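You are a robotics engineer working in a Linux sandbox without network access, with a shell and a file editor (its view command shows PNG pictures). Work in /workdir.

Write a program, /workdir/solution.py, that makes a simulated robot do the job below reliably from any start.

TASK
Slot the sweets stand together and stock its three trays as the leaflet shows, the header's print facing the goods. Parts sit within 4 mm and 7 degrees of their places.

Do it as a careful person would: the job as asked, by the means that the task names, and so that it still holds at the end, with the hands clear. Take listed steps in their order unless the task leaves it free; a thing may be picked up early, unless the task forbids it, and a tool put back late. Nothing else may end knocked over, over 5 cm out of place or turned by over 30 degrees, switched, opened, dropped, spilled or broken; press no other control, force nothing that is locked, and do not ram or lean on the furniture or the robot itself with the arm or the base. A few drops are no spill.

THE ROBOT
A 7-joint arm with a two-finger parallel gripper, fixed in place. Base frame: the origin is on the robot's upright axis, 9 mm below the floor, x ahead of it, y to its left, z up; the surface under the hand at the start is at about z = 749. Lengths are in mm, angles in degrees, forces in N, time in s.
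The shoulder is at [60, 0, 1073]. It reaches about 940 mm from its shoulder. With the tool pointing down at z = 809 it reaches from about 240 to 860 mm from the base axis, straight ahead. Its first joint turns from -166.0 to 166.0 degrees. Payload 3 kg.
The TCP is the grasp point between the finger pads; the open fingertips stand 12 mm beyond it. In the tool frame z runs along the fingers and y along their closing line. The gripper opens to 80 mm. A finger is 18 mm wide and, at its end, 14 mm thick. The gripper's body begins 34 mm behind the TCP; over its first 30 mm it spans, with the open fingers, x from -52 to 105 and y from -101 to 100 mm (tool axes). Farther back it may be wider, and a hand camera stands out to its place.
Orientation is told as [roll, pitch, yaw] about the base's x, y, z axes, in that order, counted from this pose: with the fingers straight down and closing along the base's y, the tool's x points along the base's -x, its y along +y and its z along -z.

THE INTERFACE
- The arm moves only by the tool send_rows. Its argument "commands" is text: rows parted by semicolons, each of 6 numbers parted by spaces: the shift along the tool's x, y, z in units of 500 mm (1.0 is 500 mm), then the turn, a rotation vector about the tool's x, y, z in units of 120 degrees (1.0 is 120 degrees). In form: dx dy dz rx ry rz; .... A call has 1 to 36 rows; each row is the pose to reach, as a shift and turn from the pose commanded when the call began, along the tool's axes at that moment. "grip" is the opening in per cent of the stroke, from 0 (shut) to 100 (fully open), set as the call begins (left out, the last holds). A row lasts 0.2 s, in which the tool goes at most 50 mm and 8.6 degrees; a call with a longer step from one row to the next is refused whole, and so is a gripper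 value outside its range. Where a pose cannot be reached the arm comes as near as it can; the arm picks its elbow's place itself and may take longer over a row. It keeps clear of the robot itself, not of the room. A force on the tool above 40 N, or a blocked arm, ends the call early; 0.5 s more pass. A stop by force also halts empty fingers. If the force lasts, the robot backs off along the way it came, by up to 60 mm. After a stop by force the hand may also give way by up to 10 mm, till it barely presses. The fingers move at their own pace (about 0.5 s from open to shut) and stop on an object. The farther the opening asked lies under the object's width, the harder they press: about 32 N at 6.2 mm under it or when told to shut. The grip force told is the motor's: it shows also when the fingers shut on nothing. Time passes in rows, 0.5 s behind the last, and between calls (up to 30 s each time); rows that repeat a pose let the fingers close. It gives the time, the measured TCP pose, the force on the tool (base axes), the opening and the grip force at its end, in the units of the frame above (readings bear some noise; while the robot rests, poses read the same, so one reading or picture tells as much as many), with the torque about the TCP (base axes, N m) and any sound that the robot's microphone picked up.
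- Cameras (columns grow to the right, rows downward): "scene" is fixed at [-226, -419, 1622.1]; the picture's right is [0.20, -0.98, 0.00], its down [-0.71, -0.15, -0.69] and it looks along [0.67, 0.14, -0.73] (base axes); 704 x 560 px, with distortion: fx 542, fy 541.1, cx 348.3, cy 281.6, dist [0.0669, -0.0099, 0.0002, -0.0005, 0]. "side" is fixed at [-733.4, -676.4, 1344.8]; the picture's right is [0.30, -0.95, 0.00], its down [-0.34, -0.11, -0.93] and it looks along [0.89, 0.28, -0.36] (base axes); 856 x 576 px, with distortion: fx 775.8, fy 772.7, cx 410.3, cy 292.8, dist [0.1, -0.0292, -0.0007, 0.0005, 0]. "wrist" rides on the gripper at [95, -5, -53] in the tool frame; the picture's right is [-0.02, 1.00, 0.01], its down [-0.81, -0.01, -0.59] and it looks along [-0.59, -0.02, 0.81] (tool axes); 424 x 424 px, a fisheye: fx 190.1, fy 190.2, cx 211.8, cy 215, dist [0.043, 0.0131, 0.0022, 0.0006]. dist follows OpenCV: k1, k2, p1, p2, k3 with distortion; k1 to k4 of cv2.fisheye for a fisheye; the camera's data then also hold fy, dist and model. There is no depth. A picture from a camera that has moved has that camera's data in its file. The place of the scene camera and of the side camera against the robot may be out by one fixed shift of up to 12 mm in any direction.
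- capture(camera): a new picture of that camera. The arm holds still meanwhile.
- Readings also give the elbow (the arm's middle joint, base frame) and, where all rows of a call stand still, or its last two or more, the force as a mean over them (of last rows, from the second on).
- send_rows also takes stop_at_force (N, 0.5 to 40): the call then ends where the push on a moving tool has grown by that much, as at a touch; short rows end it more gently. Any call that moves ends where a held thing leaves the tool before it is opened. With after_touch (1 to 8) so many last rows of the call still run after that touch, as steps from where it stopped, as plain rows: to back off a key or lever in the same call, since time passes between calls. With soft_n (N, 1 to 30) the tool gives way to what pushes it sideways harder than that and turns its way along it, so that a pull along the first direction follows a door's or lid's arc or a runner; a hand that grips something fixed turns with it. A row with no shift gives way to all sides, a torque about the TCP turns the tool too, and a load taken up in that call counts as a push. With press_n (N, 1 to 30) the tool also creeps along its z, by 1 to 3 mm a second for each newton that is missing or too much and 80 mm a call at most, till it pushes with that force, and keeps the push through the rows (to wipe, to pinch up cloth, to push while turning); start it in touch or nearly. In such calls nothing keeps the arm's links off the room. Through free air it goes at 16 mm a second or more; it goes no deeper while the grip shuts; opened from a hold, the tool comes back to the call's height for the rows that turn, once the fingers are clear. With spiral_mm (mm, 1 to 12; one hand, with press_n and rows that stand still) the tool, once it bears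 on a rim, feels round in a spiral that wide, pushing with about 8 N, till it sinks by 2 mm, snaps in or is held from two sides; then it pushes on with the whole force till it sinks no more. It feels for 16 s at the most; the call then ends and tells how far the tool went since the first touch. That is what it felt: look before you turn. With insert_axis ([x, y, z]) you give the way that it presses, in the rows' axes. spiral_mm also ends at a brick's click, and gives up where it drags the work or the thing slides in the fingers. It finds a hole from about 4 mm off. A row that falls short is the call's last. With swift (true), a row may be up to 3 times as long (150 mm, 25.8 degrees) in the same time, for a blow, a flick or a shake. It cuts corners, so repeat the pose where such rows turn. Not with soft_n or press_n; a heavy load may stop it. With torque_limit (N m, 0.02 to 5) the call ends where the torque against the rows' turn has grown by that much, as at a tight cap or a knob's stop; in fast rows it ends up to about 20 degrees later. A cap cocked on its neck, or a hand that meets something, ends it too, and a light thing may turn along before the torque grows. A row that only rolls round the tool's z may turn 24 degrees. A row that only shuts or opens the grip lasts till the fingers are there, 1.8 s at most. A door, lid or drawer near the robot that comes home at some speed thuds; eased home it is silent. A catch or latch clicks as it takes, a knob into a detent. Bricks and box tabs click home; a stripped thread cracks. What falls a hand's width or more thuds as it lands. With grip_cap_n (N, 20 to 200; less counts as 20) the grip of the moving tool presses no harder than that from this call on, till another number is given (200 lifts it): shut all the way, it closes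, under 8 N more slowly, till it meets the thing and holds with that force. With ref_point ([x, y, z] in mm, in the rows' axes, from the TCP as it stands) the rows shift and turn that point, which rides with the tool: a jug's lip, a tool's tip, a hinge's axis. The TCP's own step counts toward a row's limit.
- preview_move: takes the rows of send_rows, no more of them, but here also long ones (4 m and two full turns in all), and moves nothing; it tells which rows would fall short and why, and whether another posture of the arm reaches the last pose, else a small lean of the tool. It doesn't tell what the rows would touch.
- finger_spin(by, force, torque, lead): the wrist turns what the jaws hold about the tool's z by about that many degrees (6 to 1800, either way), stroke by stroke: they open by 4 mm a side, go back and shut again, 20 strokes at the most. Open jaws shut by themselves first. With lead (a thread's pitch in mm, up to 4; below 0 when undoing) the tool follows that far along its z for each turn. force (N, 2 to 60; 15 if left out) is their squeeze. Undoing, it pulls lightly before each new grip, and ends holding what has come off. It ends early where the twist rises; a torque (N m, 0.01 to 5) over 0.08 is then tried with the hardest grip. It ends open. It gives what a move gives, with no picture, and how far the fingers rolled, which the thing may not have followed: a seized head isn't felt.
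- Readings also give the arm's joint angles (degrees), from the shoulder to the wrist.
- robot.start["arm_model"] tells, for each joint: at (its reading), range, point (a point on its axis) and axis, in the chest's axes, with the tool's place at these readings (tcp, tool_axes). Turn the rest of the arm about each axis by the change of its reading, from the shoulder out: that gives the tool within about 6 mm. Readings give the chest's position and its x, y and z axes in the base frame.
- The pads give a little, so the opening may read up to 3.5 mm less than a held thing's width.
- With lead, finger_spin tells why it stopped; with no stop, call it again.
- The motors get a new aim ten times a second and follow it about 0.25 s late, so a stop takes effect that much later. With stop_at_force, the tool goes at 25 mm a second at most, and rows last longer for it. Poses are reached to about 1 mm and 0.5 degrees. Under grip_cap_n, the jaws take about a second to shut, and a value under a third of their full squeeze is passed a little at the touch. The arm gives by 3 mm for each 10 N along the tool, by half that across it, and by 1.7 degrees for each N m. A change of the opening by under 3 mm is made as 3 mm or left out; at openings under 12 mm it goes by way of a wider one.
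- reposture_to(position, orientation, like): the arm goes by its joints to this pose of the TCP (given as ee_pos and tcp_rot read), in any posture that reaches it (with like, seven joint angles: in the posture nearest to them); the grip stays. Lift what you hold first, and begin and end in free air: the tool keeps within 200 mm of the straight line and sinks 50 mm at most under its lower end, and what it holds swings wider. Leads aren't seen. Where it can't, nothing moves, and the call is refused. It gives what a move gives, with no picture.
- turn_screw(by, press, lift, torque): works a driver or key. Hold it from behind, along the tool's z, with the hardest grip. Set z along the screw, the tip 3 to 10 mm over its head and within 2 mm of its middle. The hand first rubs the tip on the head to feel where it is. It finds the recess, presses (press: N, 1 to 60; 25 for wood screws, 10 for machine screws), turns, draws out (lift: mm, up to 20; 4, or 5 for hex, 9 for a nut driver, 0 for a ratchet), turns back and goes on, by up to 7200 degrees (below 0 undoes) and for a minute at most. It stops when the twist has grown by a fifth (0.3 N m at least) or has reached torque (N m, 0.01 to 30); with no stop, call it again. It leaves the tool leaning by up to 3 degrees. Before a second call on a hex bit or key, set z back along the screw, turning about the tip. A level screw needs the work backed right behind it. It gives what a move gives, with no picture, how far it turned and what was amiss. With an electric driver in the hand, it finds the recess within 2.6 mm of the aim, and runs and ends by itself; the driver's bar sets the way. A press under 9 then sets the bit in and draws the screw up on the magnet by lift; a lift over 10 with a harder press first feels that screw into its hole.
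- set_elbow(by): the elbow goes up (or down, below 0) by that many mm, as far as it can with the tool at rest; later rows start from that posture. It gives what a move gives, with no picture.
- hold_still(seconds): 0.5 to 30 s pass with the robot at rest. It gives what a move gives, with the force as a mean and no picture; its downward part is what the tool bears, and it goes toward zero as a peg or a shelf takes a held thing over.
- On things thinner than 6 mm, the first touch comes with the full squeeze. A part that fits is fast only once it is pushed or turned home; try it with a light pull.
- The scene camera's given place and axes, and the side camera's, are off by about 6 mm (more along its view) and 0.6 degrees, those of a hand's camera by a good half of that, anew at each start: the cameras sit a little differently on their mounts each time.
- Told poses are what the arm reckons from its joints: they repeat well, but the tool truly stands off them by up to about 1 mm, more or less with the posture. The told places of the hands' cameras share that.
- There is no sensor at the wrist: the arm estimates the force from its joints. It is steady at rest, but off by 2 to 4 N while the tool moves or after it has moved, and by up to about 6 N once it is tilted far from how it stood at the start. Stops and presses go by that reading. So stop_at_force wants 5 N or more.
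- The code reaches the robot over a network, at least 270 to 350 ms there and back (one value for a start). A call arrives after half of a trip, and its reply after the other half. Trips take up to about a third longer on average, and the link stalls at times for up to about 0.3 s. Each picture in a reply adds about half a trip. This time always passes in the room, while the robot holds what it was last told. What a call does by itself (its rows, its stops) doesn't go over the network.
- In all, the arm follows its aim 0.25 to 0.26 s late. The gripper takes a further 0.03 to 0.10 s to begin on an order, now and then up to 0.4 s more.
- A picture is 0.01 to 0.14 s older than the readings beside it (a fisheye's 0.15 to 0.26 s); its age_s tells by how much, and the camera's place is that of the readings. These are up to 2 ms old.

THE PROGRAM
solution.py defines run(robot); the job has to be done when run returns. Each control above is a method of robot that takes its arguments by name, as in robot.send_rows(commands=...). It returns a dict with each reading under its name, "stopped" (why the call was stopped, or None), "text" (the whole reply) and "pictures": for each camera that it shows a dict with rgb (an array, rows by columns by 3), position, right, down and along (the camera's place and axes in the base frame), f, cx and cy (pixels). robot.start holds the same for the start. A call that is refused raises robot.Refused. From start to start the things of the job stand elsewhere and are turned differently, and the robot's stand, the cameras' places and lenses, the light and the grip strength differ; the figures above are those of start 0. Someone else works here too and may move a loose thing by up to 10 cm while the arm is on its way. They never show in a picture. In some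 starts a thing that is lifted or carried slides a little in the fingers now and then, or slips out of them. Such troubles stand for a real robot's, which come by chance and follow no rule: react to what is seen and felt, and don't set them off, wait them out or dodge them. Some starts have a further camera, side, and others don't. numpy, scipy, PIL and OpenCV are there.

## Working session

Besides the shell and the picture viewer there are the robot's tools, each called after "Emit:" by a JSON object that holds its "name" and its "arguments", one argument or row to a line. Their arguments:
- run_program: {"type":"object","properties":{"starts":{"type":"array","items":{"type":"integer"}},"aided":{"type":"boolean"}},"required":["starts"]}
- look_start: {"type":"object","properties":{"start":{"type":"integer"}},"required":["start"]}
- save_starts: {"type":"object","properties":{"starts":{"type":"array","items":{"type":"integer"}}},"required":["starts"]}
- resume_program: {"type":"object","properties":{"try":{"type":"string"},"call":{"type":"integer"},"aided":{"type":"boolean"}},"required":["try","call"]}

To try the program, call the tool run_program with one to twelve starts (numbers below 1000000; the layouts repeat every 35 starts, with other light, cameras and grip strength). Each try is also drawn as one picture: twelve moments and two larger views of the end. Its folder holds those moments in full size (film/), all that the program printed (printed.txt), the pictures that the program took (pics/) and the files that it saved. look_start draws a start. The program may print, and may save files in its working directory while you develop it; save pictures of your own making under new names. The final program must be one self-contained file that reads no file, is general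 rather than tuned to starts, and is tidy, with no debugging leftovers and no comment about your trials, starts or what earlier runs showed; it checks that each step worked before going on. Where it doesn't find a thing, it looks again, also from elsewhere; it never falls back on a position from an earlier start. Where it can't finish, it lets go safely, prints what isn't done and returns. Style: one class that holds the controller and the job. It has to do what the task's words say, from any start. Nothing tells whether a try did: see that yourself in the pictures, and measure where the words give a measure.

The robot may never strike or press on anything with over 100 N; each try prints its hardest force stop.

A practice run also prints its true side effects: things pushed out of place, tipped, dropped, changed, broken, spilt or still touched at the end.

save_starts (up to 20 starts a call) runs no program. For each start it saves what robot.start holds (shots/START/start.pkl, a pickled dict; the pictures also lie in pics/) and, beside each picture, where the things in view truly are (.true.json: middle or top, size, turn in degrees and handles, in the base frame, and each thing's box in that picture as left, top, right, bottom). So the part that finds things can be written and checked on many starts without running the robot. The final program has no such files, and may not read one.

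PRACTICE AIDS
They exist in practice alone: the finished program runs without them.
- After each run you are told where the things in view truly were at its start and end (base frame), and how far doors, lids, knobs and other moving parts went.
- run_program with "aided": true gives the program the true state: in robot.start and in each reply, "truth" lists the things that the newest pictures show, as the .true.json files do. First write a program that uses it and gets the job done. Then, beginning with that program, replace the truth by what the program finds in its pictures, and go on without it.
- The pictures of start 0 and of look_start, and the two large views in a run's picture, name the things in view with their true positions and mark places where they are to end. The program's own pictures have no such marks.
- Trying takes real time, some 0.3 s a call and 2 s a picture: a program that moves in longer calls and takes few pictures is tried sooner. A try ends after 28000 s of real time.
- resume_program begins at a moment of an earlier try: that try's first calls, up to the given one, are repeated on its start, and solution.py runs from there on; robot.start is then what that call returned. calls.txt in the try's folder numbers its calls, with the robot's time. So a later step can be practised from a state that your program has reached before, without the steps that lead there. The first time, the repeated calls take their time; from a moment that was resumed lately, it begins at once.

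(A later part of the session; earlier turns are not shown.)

View /workdir/v/m0.png

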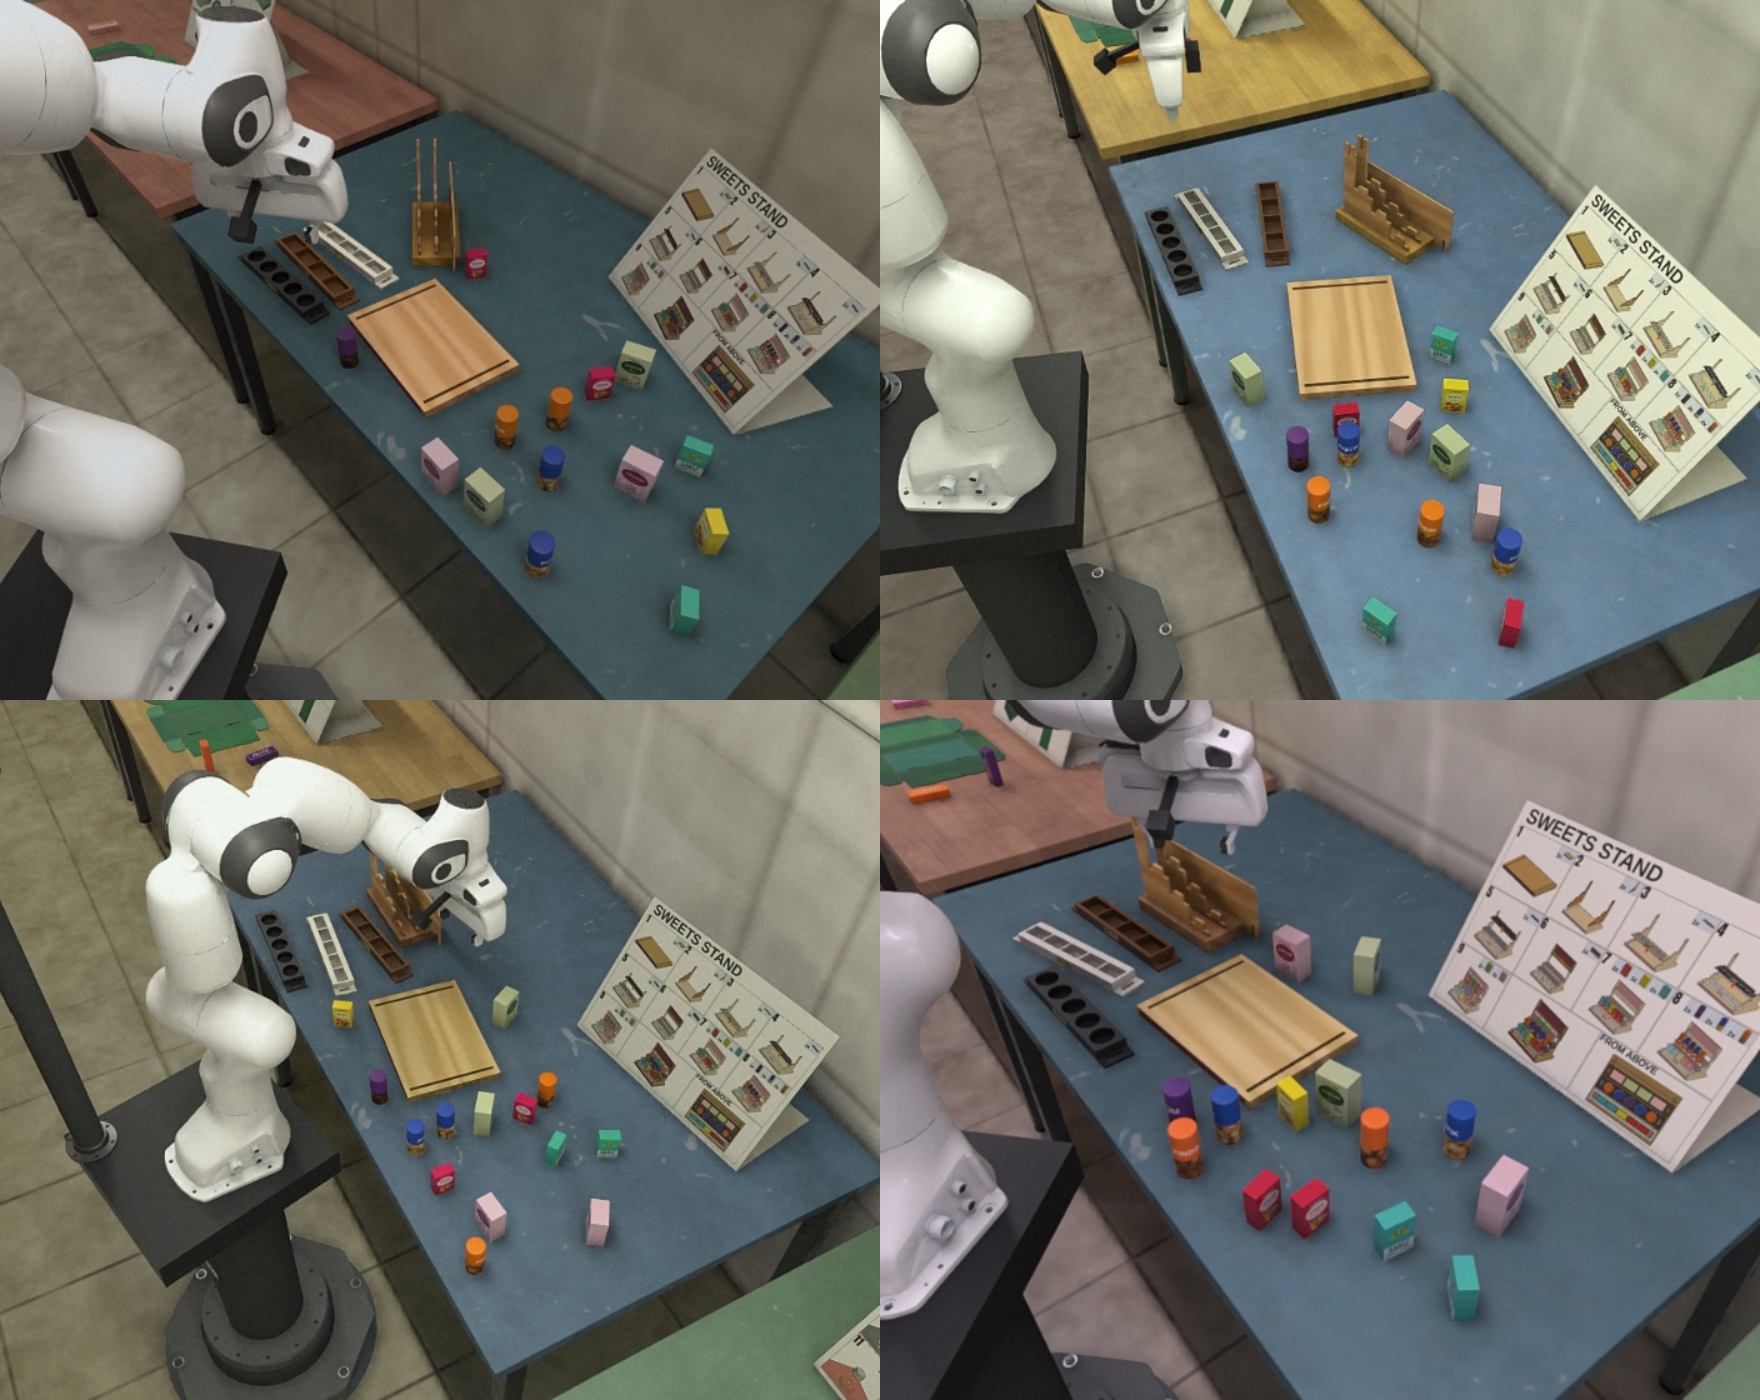

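View /workdir/v/m1.png

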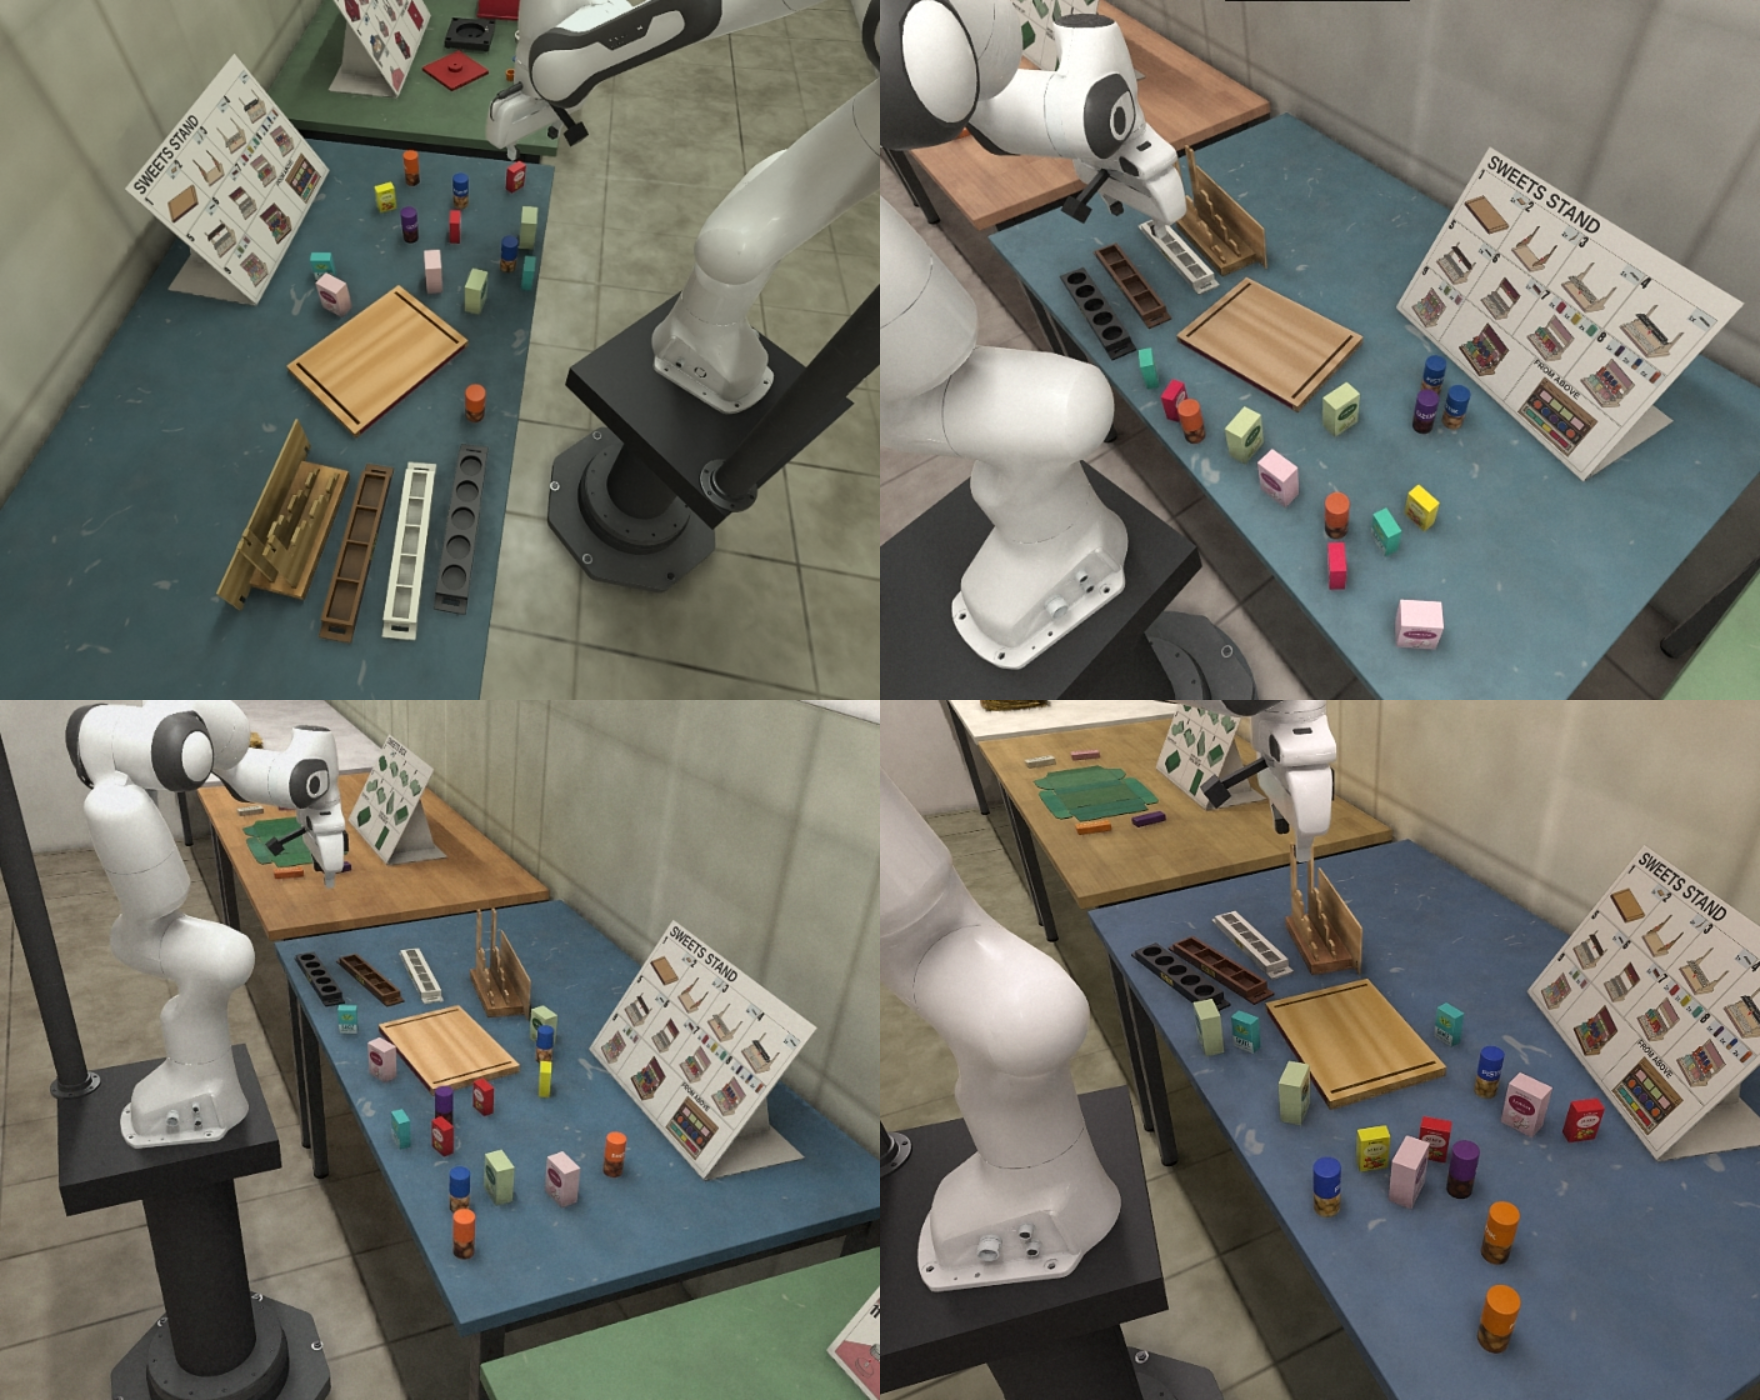

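View /workdir/v/m2.png

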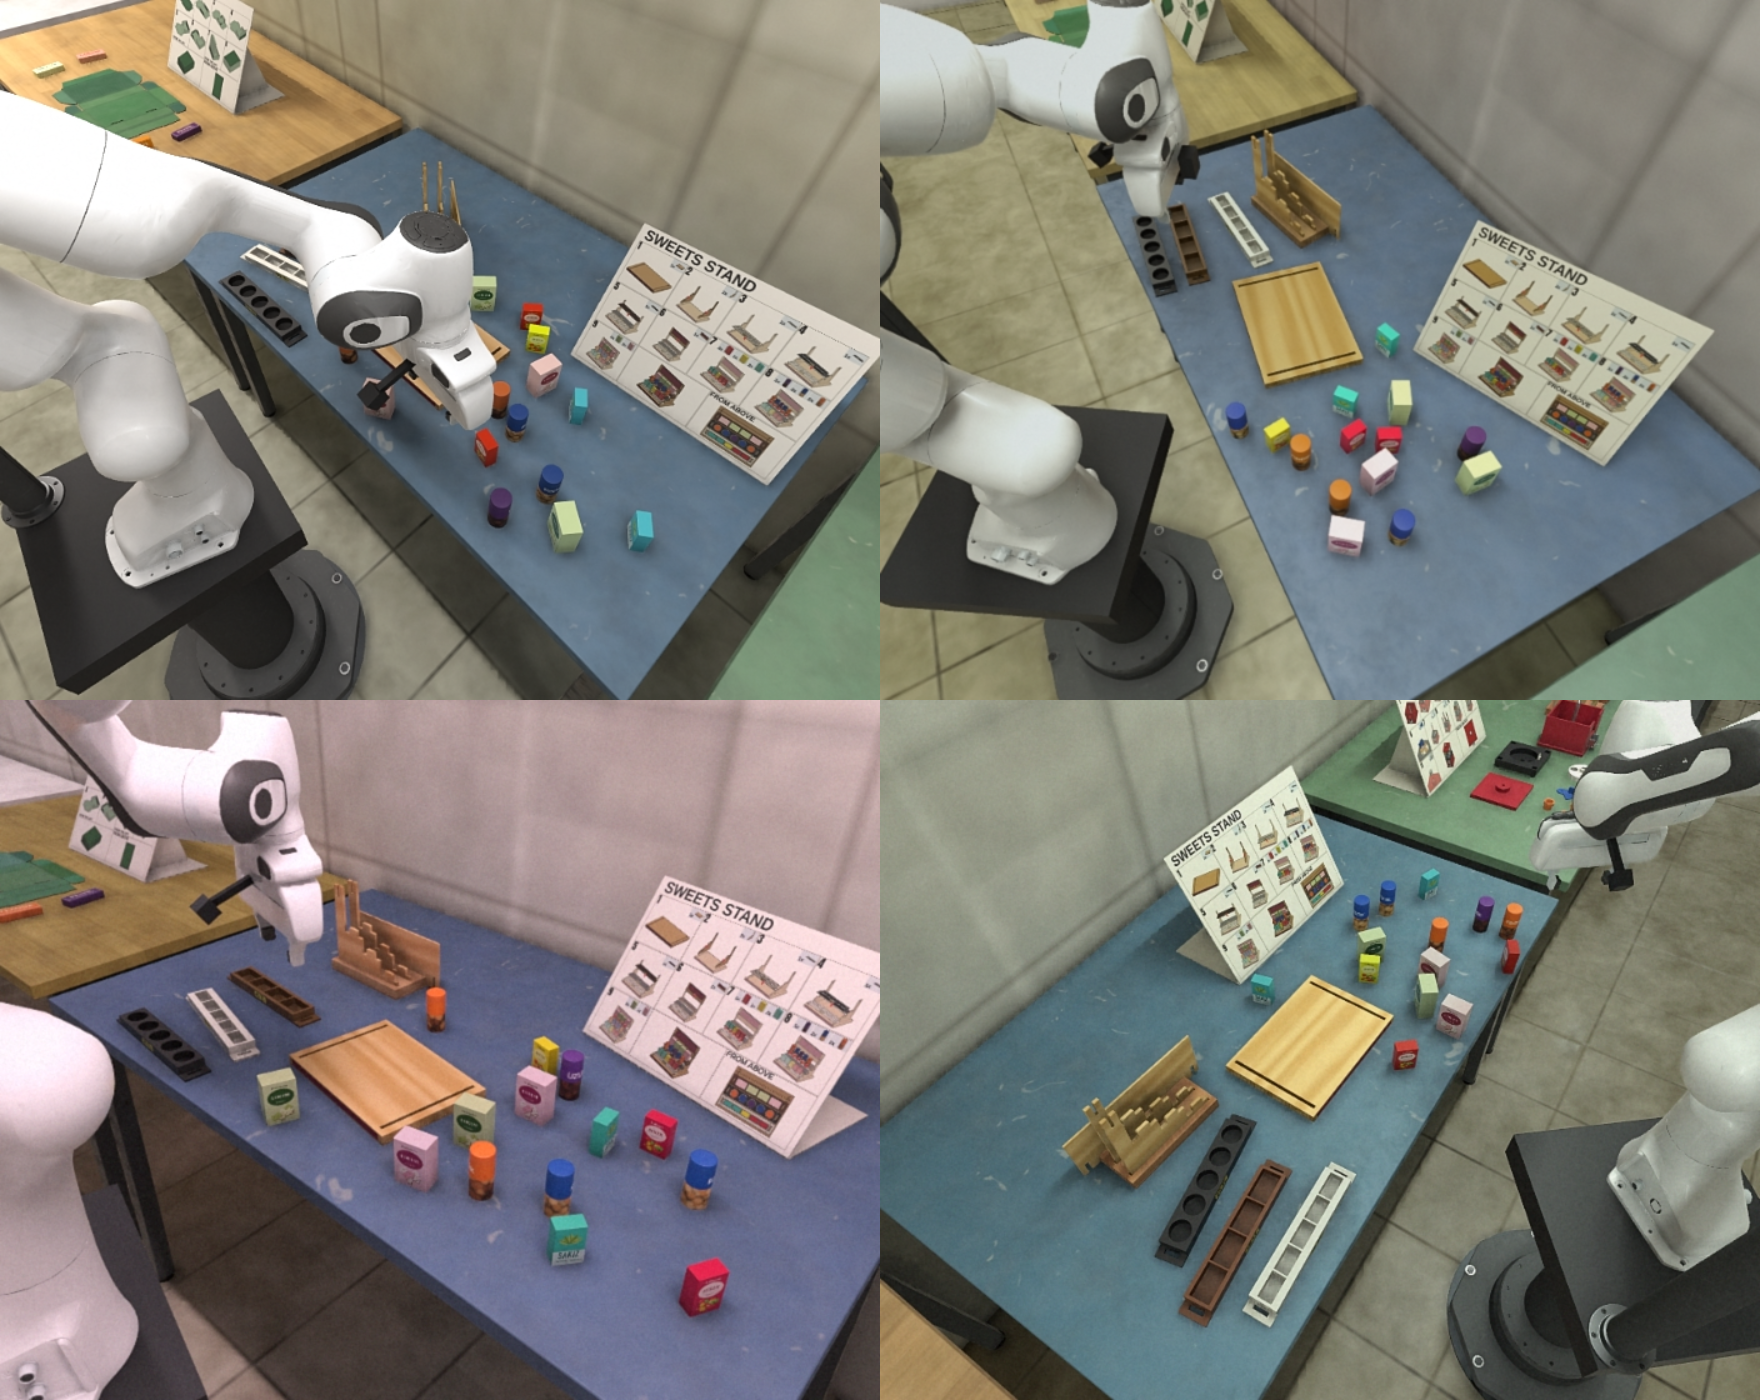

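View /workdir/v/m3.png

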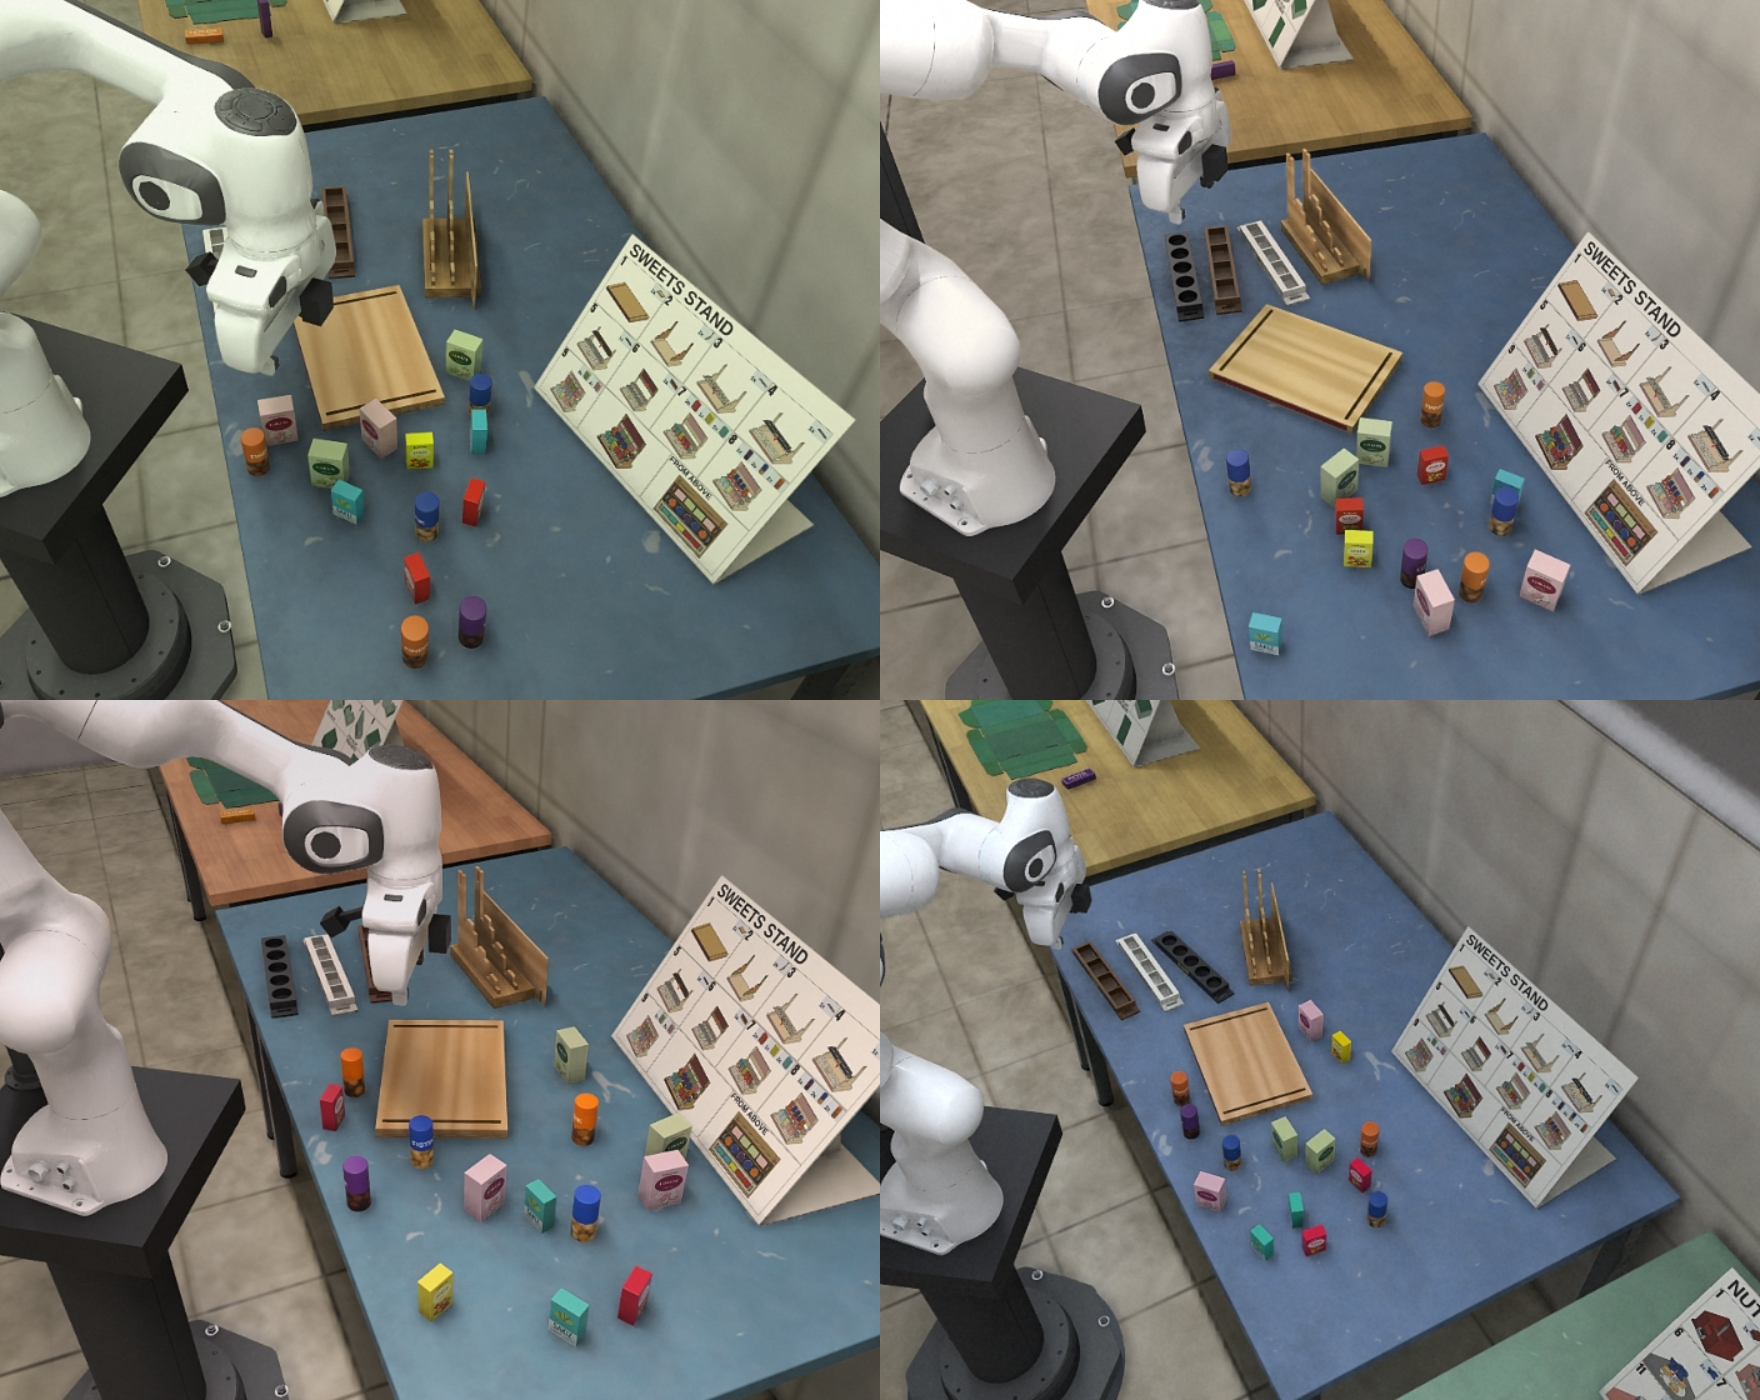

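Emit:
{"name": "save_starts", "arguments": {
  "starts": [20,21,22,23,24,25,26,27,28,29,30,31,32,33,34,35,36,70,105,140]
}}

```text
shots/20: start.pkl, pics/000_scene.true.json, pics/000_wrist.true.json, pics/000_side.true.json
shots/21: start.pkl, pics/000_scene.true.json, pics/000_wrist.true.json, pics/000_side.true.json
shots/22: start.pkl, pics/000_scene.true.json, pics/000_wrist.true.json, pics/000_side.true.json
shots/23: start.pkl, pics/000_scene.true.json, pics/000_wrist.true.json, pics/000_side.true.json
shots/24: start.pkl, pics/000_scene.true.json, pics/000_wrist.true.json, pics/000_side.true.json
shots/25: start.pkl, pics/000_scene.true.json, pics/000_wrist.true.json, pics/000_side.true.json
shots/26: start.pkl, pics/000_scene.true.json, pics/000_wrist.true.json, pics/000_side.true.json
shots/27: start.pkl, pics/000_scene.true.json, pics/000_wrist.true.json, pics/000_side.true.json
shots/28: start.pkl, pics/000_scene.true.json, pics/000_wrist.true.json, pics/000_side.true.json
shots/29: start.pkl, pics/000_scene.true.json, pics/000_wrist.true.json, pics/000_side.true.json
shots/30: start.pkl, pics/000_scene.true.json, pics/000_wrist.true.json, pics/000_side.true.json
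shots/31: start.pkl, pics/000_scene.true.json, pics/000_wrist.true.json, pics/000_side.true.json
shots/32: start.pkl, pics/000_scene.true.json, pics/000_wrist.true.json, pics/000_side.true.json
shots/33: start.pkl, pics/000_scene.true.json, pics/000_wrist.true.json, pics/000_side.true.json
shots/34: start.pkl, pics/000_scene.true.json, pics/000_wrist.true.json, pics/000_side.true.json
shots/35: start.pkl, pics/000_scene.true.json, pics/000_wrist.true.json, pics/000_side.true.json
shots/36: start.pkl, pics/000_scene.true.json, pics/000_wrist.true.json, pics/000_side.true.json
shots/70: start.pkl, pics/000_scene.true.json, pics/000_wrist.true.json, pics/000_side.true.json
shots/105: start.pkl, pics/000_scene.true.json, pics/000_wrist.true.json, pics/000_side.true.json
shots/140: start.pkl, pics/000_scene.true.json, pics/000_wrist.true.json, pics/000_side.true.json
```

```bash
cd /workdir; python3 - <<'E'
import pickle,json,glob,collections
names=collections.defaultdict(list)
for i in list(range(37))+[70,105,140]:
    seen={}
    for f in glob.glob(f'shots/{i}/pics/*.true.json'):
        for t in json.load(open(f))['things']:
            seen[(t['name'],str(t.get('centre',t.get('top'))))]=t
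    for t in seen.values(): names[t['name']].append((i,t))
    print(i,len(seen),len(glob.glob(f'shots/{i}/pics/*.true.json')),end='; ')
print()
for n,l in names.items():
    print(n,len(l),collections.Counter(tuple(t.get('size',[])) for i,t in l).most_common(12),set(k for i,t in l for k in t))
for i in [0,35,70,105,140]:
    print(i,[(n,t['centre'],t['yaw']) for n,l in names.items() for j,t in l if j==i and ('tray' in n or 'board' in n or 'raisin' in n)])
E
```

```text
0 16 3; 1 16 3; 2 16 3; 3 16 3; 4 16 3; 5 16 3; 6 16 3; 7 16 3; 8 16 3; 9 16 3; 10 16 3; 11 16 3; 12 16 3; 13 16 3; 14 16 3; 15 16 3; 16 16 3; 17 16 3; 18 16 3; 19 16 3; 20 16 3; 21 16 3; 22 16 3; 23 16 3; 24 16 3; 25 16 3; 26 16 3; 27 16 3; 28 16 3; 29 16 3; 30 16 3; 31 16 3; 32 16 3; 33 16 3; 34 16 3; 35 16 3; 36 16 3; 70 16 3; 105 16 3; 140 16 3; 
side board 80 [((6.0, 172.0, 172.0), 10), ((6.0, 170.0, 170.0), 10), ((6.0, 171.0, 171.0), 8), ((6.0, 173.0, 173.0), 8), ((6.0, 178.0, 178.0), 6), ((6.0, 179.0, 179.0), 6), ((6.0, 167.0, 167.0), 6), ((6.0, 169.0, 169.0), 6), ((6.0, 180.0, 180.0), 4), ((6.0, 177.0, 177.0), 4), ((6.0, 174.0, 174.0), 4), ((6.0, 166.0, 166.0), 4)] {'foot_top_z', 'yaw', 'name', 'size', 'centre', 'tilt', 'box'}
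white stand tray 40 [((258.0, 46.0, 20.0), 5), ((255.0, 45.0, 20.0), 5), ((253.0, 45.0, 20.0), 3), ((269.0, 48.0, 21.0), 3), ((260.0, 46.0, 20.0), 3), ((250.0, 44.0, 19.0), 3), ((256.0, 46.0, 20.0), 2), ((257.0, 46.0, 20.0), 2), ((251.0, 45.0, 20.0), 2), ((266.0, 47.0, 21.0), 2), ((268.0, 48.0, 21.0), 2), ((267.0, 47.0, 21.0), 1)] {'foot_top_z', 'yaw', 'name', 'size', 'centre', 'tilt', 'box'}
mint gum pack 80 [((38.0, 21.0, 57.0), 28), ((40.0, 22.0, 60.0), 10), ((39.0, 21.0, 58.0), 10), ((37.0, 20.0, 56.0), 8), ((39.0, 22.0, 59.0), 6), ((37.0, 21.0, 56.0), 4), ((40.0, 22.0, 59.0), 4), ((38.0, 21.0, 56.0), 4), ((38.0, 21.0, 58.0), 2), ((39.0, 21.0, 59.0), 2), ((37.0, 20.0, 55.0), 2)] {'foot_top_z', 'yaw', 'name', 'size', 'centre', 'tilt', 'box'}
lemon drop pack 40 [((38.0, 21.0, 57.0), 14), ((40.0, 22.0, 60.0), 5), ((39.0, 21.0, 58.0), 5), ((37.0, 20.0, 56.0), 4), ((39.0, 22.0, 59.0), 3), ((37.0, 21.0, 56.0), 2), ((40.0, 22.0, 59.0), 2), ((38.0, 21.0, 56.0), 2), ((38.0, 21.0, 58.0), 1), ((39.0, 21.0, 59.0), 1), ((37.0, 20.0, 55.0), 1)] {'foot_top_z', 'yaw', 'name', 'size', 'centre', 'tilt', 'box'}
cherry drop pack 80 [((38.0, 21.0, 57.0), 28), ((40.0, 22.0, 60.0), 10), ((39.0, 21.0, 58.0), 10), ((37.0, 20.0, 56.0), 8), ((39.0, 22.0, 59.0), 6), ((37.0, 21.0, 56.0), 4), ((40.0, 22.0, 59.0), 4), ((38.0, 21.0, 56.0), 4), ((38.0, 21.0, 58.0), 2), ((39.0, 21.0, 59.0), 2), ((37.0, 20.0, 55.0), 2)] {'foot_top_z', 'yaw', 'name', 'size', 'centre', 'tilt', 'box'}
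black stand tray 40 [((258.0, 46.0, 20.0), 5), ((255.0, 45.0, 20.0), 5), ((253.0, 45.0, 20.0), 3), ((269.0, 48.0, 21.0), 3), ((260.0, 46.0, 20.0), 3), ((250.0, 44.0, 19.0), 3), ((256.0, 46.0, 20.0), 2), ((257.0, 46.0, 20.0), 2), ((251.0, 45.0, 20.0), 2), ((266.0, 47.0, 21.0), 2), ((268.0, 48.0, 21.0), 2), ((267.0, 47.0, 21.0), 1)] {'foot_top_z', 'yaw', 'name', 'size', 'centre', 'tilt', 'box'}
hazelnut tube 80 [((32.0, 32.0, 72.0), 16), ((33.0, 33.0, 72.0), 14), ((32.0, 32.0, 71.0), 10), ((34.0, 34.0, 75.0), 10), ((34.0, 34.0, 76.0), 10), ((33.0, 33.0, 73.0), 10), ((32.0, 32.0, 70.0), 6), ((33.0, 33.0, 74.0), 4)] {'foot_top_z', 'yaw', 'name', 'size', 'centre', 'tilt', 'box'}
peanut tube 80 [((32.0, 32.0, 72.0), 16), ((33.0, 33.0, 72.0), 14), ((32.0, 32.0, 71.0), 10), ((34.0, 34.0, 75.0), 10), ((34.0, 34.0, 76.0), 10), ((33.0, 33.0, 73.0), 10), ((32.0, 32.0, 70.0), 6), ((33.0, 33.0, 74.0), 4)] {'foot_top_z', 'yaw', 'name', 'size', 'centre', 'tilt', 'box'}
raisin tube 40 [((32.0, 32.0, 72.0), 8), ((33.0, 33.0, 72.0), 7), ((32.0, 32.0, 71.0), 5), ((34.0, 34.0, 75.0), 5), ((34.0, 34.0, 76.0), 5), ((33.0, 33.0, 73.0), 5), ((32.0, 32.0, 70.0), 3), ((33.0, 33.0, 74.0), 2)] {'foot_top_z', 'yaw', 'name', 'size', 'centre', 'tilt', 'box'}
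brown stand tray 40 [((258.0, 46.0, 20.0), 5), ((255.0, 45.0, 20.0), 5), ((253.0, 45.0, 20.0), 3), ((269.0, 48.0, 21.0), 3), ((260.0, 46.0, 20.0), 3), ((250.0, 44.0, 19.0), 3), ((256.0, 46.0, 20.0), 2), ((257.0, 46.0, 20.0), 2), ((251.0, 45.0, 20.0), 2), ((266.0, 47.0, 21.0), 2), ((268.0, 48.0, 21.0), 2), ((267.0, 47.0, 21.0), 1)] {'foot_top_z', 'yaw', 'name', 'size', 'centre', 'tilt', 'box'}
rose delight pack 40 [((49.0, 31.0, 72.0), 9), ((48.0, 30.0, 71.0), 8), ((51.0, 32.0, 75.0), 5), ((48.0, 30.0, 70.0), 3), ((50.0, 32.0, 74.0), 3), ((47.0, 30.0, 70.0), 3), ((49.0, 30.0, 71.0), 2), ((49.0, 31.0, 73.0), 2), ((47.0, 30.0, 69.0), 2), ((50.0, 31.0, 74.0), 1), ((51.0, 32.0, 74.0), 1), ((50.0, 31.0, 73.0), 1)] {'foot_top_z', 'yaw', 'name', 'size', 'centre', 'tilt', 'box'}
0 [('side board', [891.0, -168.0, 840.0], -77.0), ('side board', [899.0, -201.0, 840.0], -77.0), ('white stand tray', [807.0, -40.0, 759.0], -126.0), ('black stand tray', [689.0, 62.0, 759.0], -127.0), ('raisin tube', [519.0, -124.0, 785.0], 129.0), ('brown stand tray', [743.0, 12.0, 759.0], -131.0)]
35 [('side board', [891.0, -168.0, 840.0], -77.0), ('side board', [899.0, -201.0, 840.0], -77.0), ('white stand tray', [807.0, -40.0, 759.0], -126.0), ('black stand tray', [689.0, 62.0, 759.0], -127.0), ('raisin tube', [519.0, -124.0, 785.0], 129.0), ('brown stand tray', [743.0, 12.0, 759.0], -131.0)]
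70 [('side board', [891.0, -168.0, 840.0], -77.0), ('side board', [899.0, -201.0, 840.0], -77.0), ('white stand tray', [807.0, -40.0, 759.0], -126.0), ('black stand tray', [689.0, 61.0, 759.0], -127.0), ('raisin tube', [519.0, -124.0, 785.0], 129.0), ('brown stand tray', [743.0, 12.0, 759.0], -131.0)]
105 [('side board', [891.0, -168.0, 840.0], -77.0), ('side board', [899.0, -201.0, 840.0], -77.0), ('white stand tray', [807.0, -40.0, 759.0], -126.0), ('black stand tray', [689.0, 62.0, 759.0], -127.0), ('raisin tube', [519.0, -124.0, 785.0], 129.0), ('brown stand tray', [743.0, 12.0, 759.0], -131.0)]
140 [('side board', [891.0, -168.0, 840.0], -77.0), ('side board', [899.0, -201.0, 840.0], -77.0), ('white stand tray', [807.0, -40.0, 759.0], -126.0), ('black stand tray', [689.0, 62.0, 759.0], -127.0), ('raisin tube', [519.0, -124.0, 785.0], 129.0), ('brown stand tray', [743.0, 12.0, 759.0], -131.0)]
```

```bash
cd /workdir; cat > common.py <<'E'
import pickle,json,glob,numpy as np,cv2
def truth(i):
    seen={}
    for f in glob.glob(f'/workdir/shots/{i}/pics/*.true.json'):
        for t in json.load(open(f))['things']:
            seen[(t['name'],str(t.get('centre',t.get('top'))))]=t
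    return list(seen.values())
def start(i): return pickle.load(open(f'/workdir/shots/{i}/start.pkl','rb'))
E
python3 - <<'E'
from common import *
for i in range(35):
    T=truth(i);s=start(i)
    def pol(t):
        x,y=t['centre'][0]-60,t['centre'][1]; return np.hypot(x,y),np.degrees(np.arctan2(y,x))
    sb=[t for t in T if 'board' in t['name']]
    tr=[t for t in T if 'tray' in t['name']]
    g=[t for t in T if 'pack' in t['name'] or 'tube' in t['name']]
    print(i,'z',tr[0]['foot_top_z'][0],'L',tr[0]['size'][0],'sb',[('%.0f/%.0f/%.0f'%(*pol(t),(t['yaw']+90-pol(t)[1]+180)%360-180)) for t in sb],'tr',[('%.0f/%.0f/%.0f'%(*pol(t),(t['yaw']-pol(t)[1])%360-180)) for t in tr],'goods r %.0f-%.0f a %.0f..%.0f'%(min(pol(t)[0] for t in g),max(pol(t)[0] for t in g),min(pol(t)[1] for t in g),max(pol(t)[1] for t in g)),set(t['tilt'] for t in T))
im=cv2.imread('shots/3/pics/000_scene.png')[70:390,430:704]
im2=cv2.imread('shots/10/pics/000_scene.png')[110:430,430:704]
cv2.imwrite('v/a.png',cv2.resize(np.hstack([im,im2]),None,fx=3.2,fy=3.2,interpolation=cv2.INTER_CUBIC))
E
```

```text
0 z 749.0 L 258.0 sb ['848/-11/24', '863/-13/26'] tr ['748/-3/57', '632/6/47', '683/1/48'] goods r 475-793 a -80..-15 {0}
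1 z 743.0 L 256.0 sb ['780/33/91', '813/33/91'] tr ['610/56/53', '526/60/43', '684/48/40'] goods r 441-771 a -36..8 {0}
2 z 736.0 L 253.0 sb ['635/29/47', '659/27/49'] tr ['493/37/32', '489/50/22', '549/29/54'] goods r 248-646 a -72..22 {0}
3 z 733.0 L 267.0 sb ['621/-9/63', '653/-11/65'] tr ['488/4/59', '352/-4/-127', '576/-2/56'] goods r 297-662 a -94..-58 {0}
4 z 746.0 L 269.0 sb ['755/81/48', '781/80/49'] tr ['642/89/49', '557/91/43', '710/86/48'] goods r 341-746 a -3..73 {0}
5 z 736.0 L 260.0 sb ['668/28/44', '692/26/46'] tr ['640/32/-140', '479/46/-156', '550/40/-149'] goods r 239-593 a -67..27 {0}
6 z 742.0 L 257.0 sb ['685/20/60', '714/19/61'] tr ['654/35/49', '534/55/38', '573/43/-122'] goods r 335-740 a -58..31 {0}
7 z 748.0 L 255.0 sb ['687/47/41', '709/45/43'] tr ['659/56/47', '518/65/48', '558/58/57'] goods r 324-677 a -37..40 {0}
8 z 738.0 L 270.0 sb ['735/25/34', '755/23/36'] tr ['562/50/61', '453/55/44', '613/42/76'] goods r 373-703 a -40..22 {0}
9 z 741.0 L 269.0 sb ['797/72/62', '828/71/63'] tr ['742/78/-134', '630/93/-157', '670/87/-152'] goods r 310-677 a 3..39 {0}
10 z 737.0 L 251.0 sb ['847/41/61', '876/40/62'] tr ['644/57/33', '582/65/34', '746/52/47'] goods r 427-737 a -28..27 {0}
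11 z 731.0 L 266.0 sb ['811/78/58', '841/77/59'] tr ['591/93/51', '737/84/68', '688/91/-124'] goods r 462-782 a 7..53 {0}
12 z 746.0 L 255.0 sb ['703/57/56', '730/55/58'] tr ['424/81/44', '550/74/43', '633/72/46'] goods r 324-686 a -10..26 {0}
13 z 743.0 L 253.0 sb ['704/73/64', '733/72/65'] tr ['643/77/59', '530/89/35', '578/83/39'] goods r 345-775 a -11..33 {0}
14 z 744.0 L 260.0 sb ['707/53/71', '739/52/72'] tr ['550/74/45', '510/83/31', '627/68/42'] goods r 314-738 a -17..37 {0}
15 z 732.0 L 250.0 sb ['807/61/46', '830/60/47'] tr ['646/74/-124', '703/68/70', '590/81/-129'] goods r 424-765 a -1..42 {0}
16 z 738.0 L 253.0 sb ['763/83/82', '796/83/82'] tr ['706/93/51', '398/80/-117', '653/103/-126'] goods r 442-820 a 9..58 {0}
17 z 733.0 L 255.0 sb ['745/53/64', '775/52/65'] tr ['616/73/70', '691/64/-119', '476/68/59'] goods r 369-849 a -19..36 {0}
18 z 736.0 L 251.0 sb ['671/35/61', '700/34/62'] tr ['425/64/35', '608/51/-127', '479/52/50'] goods r 266-691 a -46..17 {0}
19 z 736.0 L 254.0 sb ['746/81/51', '772/79/53'] tr ['481/92/49', '709/88/-119', '595/91/-131'] goods r 416-755 a -5..63 {0}
20 z 736.0 L 261.0 sb ['738/88/46', '763/86/48'] tr ['612/99/21', '669/92/39', '377/72/-109'] goods r 364-696 a 6..57 {0}
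21 z 749.0 L 259.0 sb ['632/48/54', '660/46/56'] tr ['498/63/40', '542/55/53', '411/66/37'] goods r 244-721 a -32..15 {0}
22 z 738.0 L 255.0 sb ['594/29/83', '626/29/83'] tr ['450/45/45', '407/53/36', '538/42/60'] goods r 234-703 a -50..16 {0}
23 z 733.0 L 257.0 sb ['714/35/57', '742/33/59'] tr ['661/49/51', '540/61/27', '604/57/33'] goods r 299-685 a -40..25 {0}
24 z 744.0 L 265.0 sb ['752/58/72', '784/57/73'] tr ['685/65/72', '608/69/-122', '505/71/43'] goods r 395-793 a -13..50 {0}
25 z 741.0 L 268.0 sb ['663/43/31', '682/40/34'] tr ['440/58/-134', '615/50/-139', '549/54/43'] goods r 255-670 a -54..8 {0}
26 z 743.0 L 255.0 sb ['794/63/58', '822/62/59'] tr ['686/78/53', '768/73/42', '572/83/41'] goods r 415-819 a -5..66 {0}
27 z 747.0 L 250.0 sb ['788/75/79', '819/75/79'] tr ['474/77/-113', '655/90/-117', '768/89/61'] goods r 433-832 a 16..51 {0}
28 z 741.0 L 260.0 sb ['770/75/94', '803/75/94'] tr ['559/91/-146', '669/78/56', '643/87/-136'] goods r 376-797 a 9..52 {0}
29 z 746.0 L 266.0 sb ['807/47/54', '835/46/55'] tr ['614/52/51', '489/53/-125', '701/48/40'] goods r 374-799 a -25..25 {0}
30 z 749.0 L 262.0 sb ['778/67/67', '809/66/68'] tr ['546/88/-135', '680/77/48', '576/78/-120'] goods r 324-728 a 8..49 {0}
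31 z 743.0 L 269.0 sb ['847/31/58', '877/30/59'] tr ['818/42/60', '696/50/50', '597/51/49'] goods r 394-794 a -24..38 {0}
32 z 732.0 L 268.0 sb ['826/80/-149', '844/78/-147'] tr ['726/89/43', '667/94/-137', '506/95/-144'] goods r 347-697 a 2..66 {0}
33 z 743.0 L 264.0 sb ['756/29/-130', '783/27/-128'] tr ['684/43/-148', '468/52/27', '576/44/-143'] goods r 297-632 a -61..6 {0}
34 z 736.0 L 250.0 sb ['788/76/74', '819/76/74'] tr ['493/92/-141', '733/86/-126', '626/89/-134'] goods r 336-735 a 22..56 {0}
```

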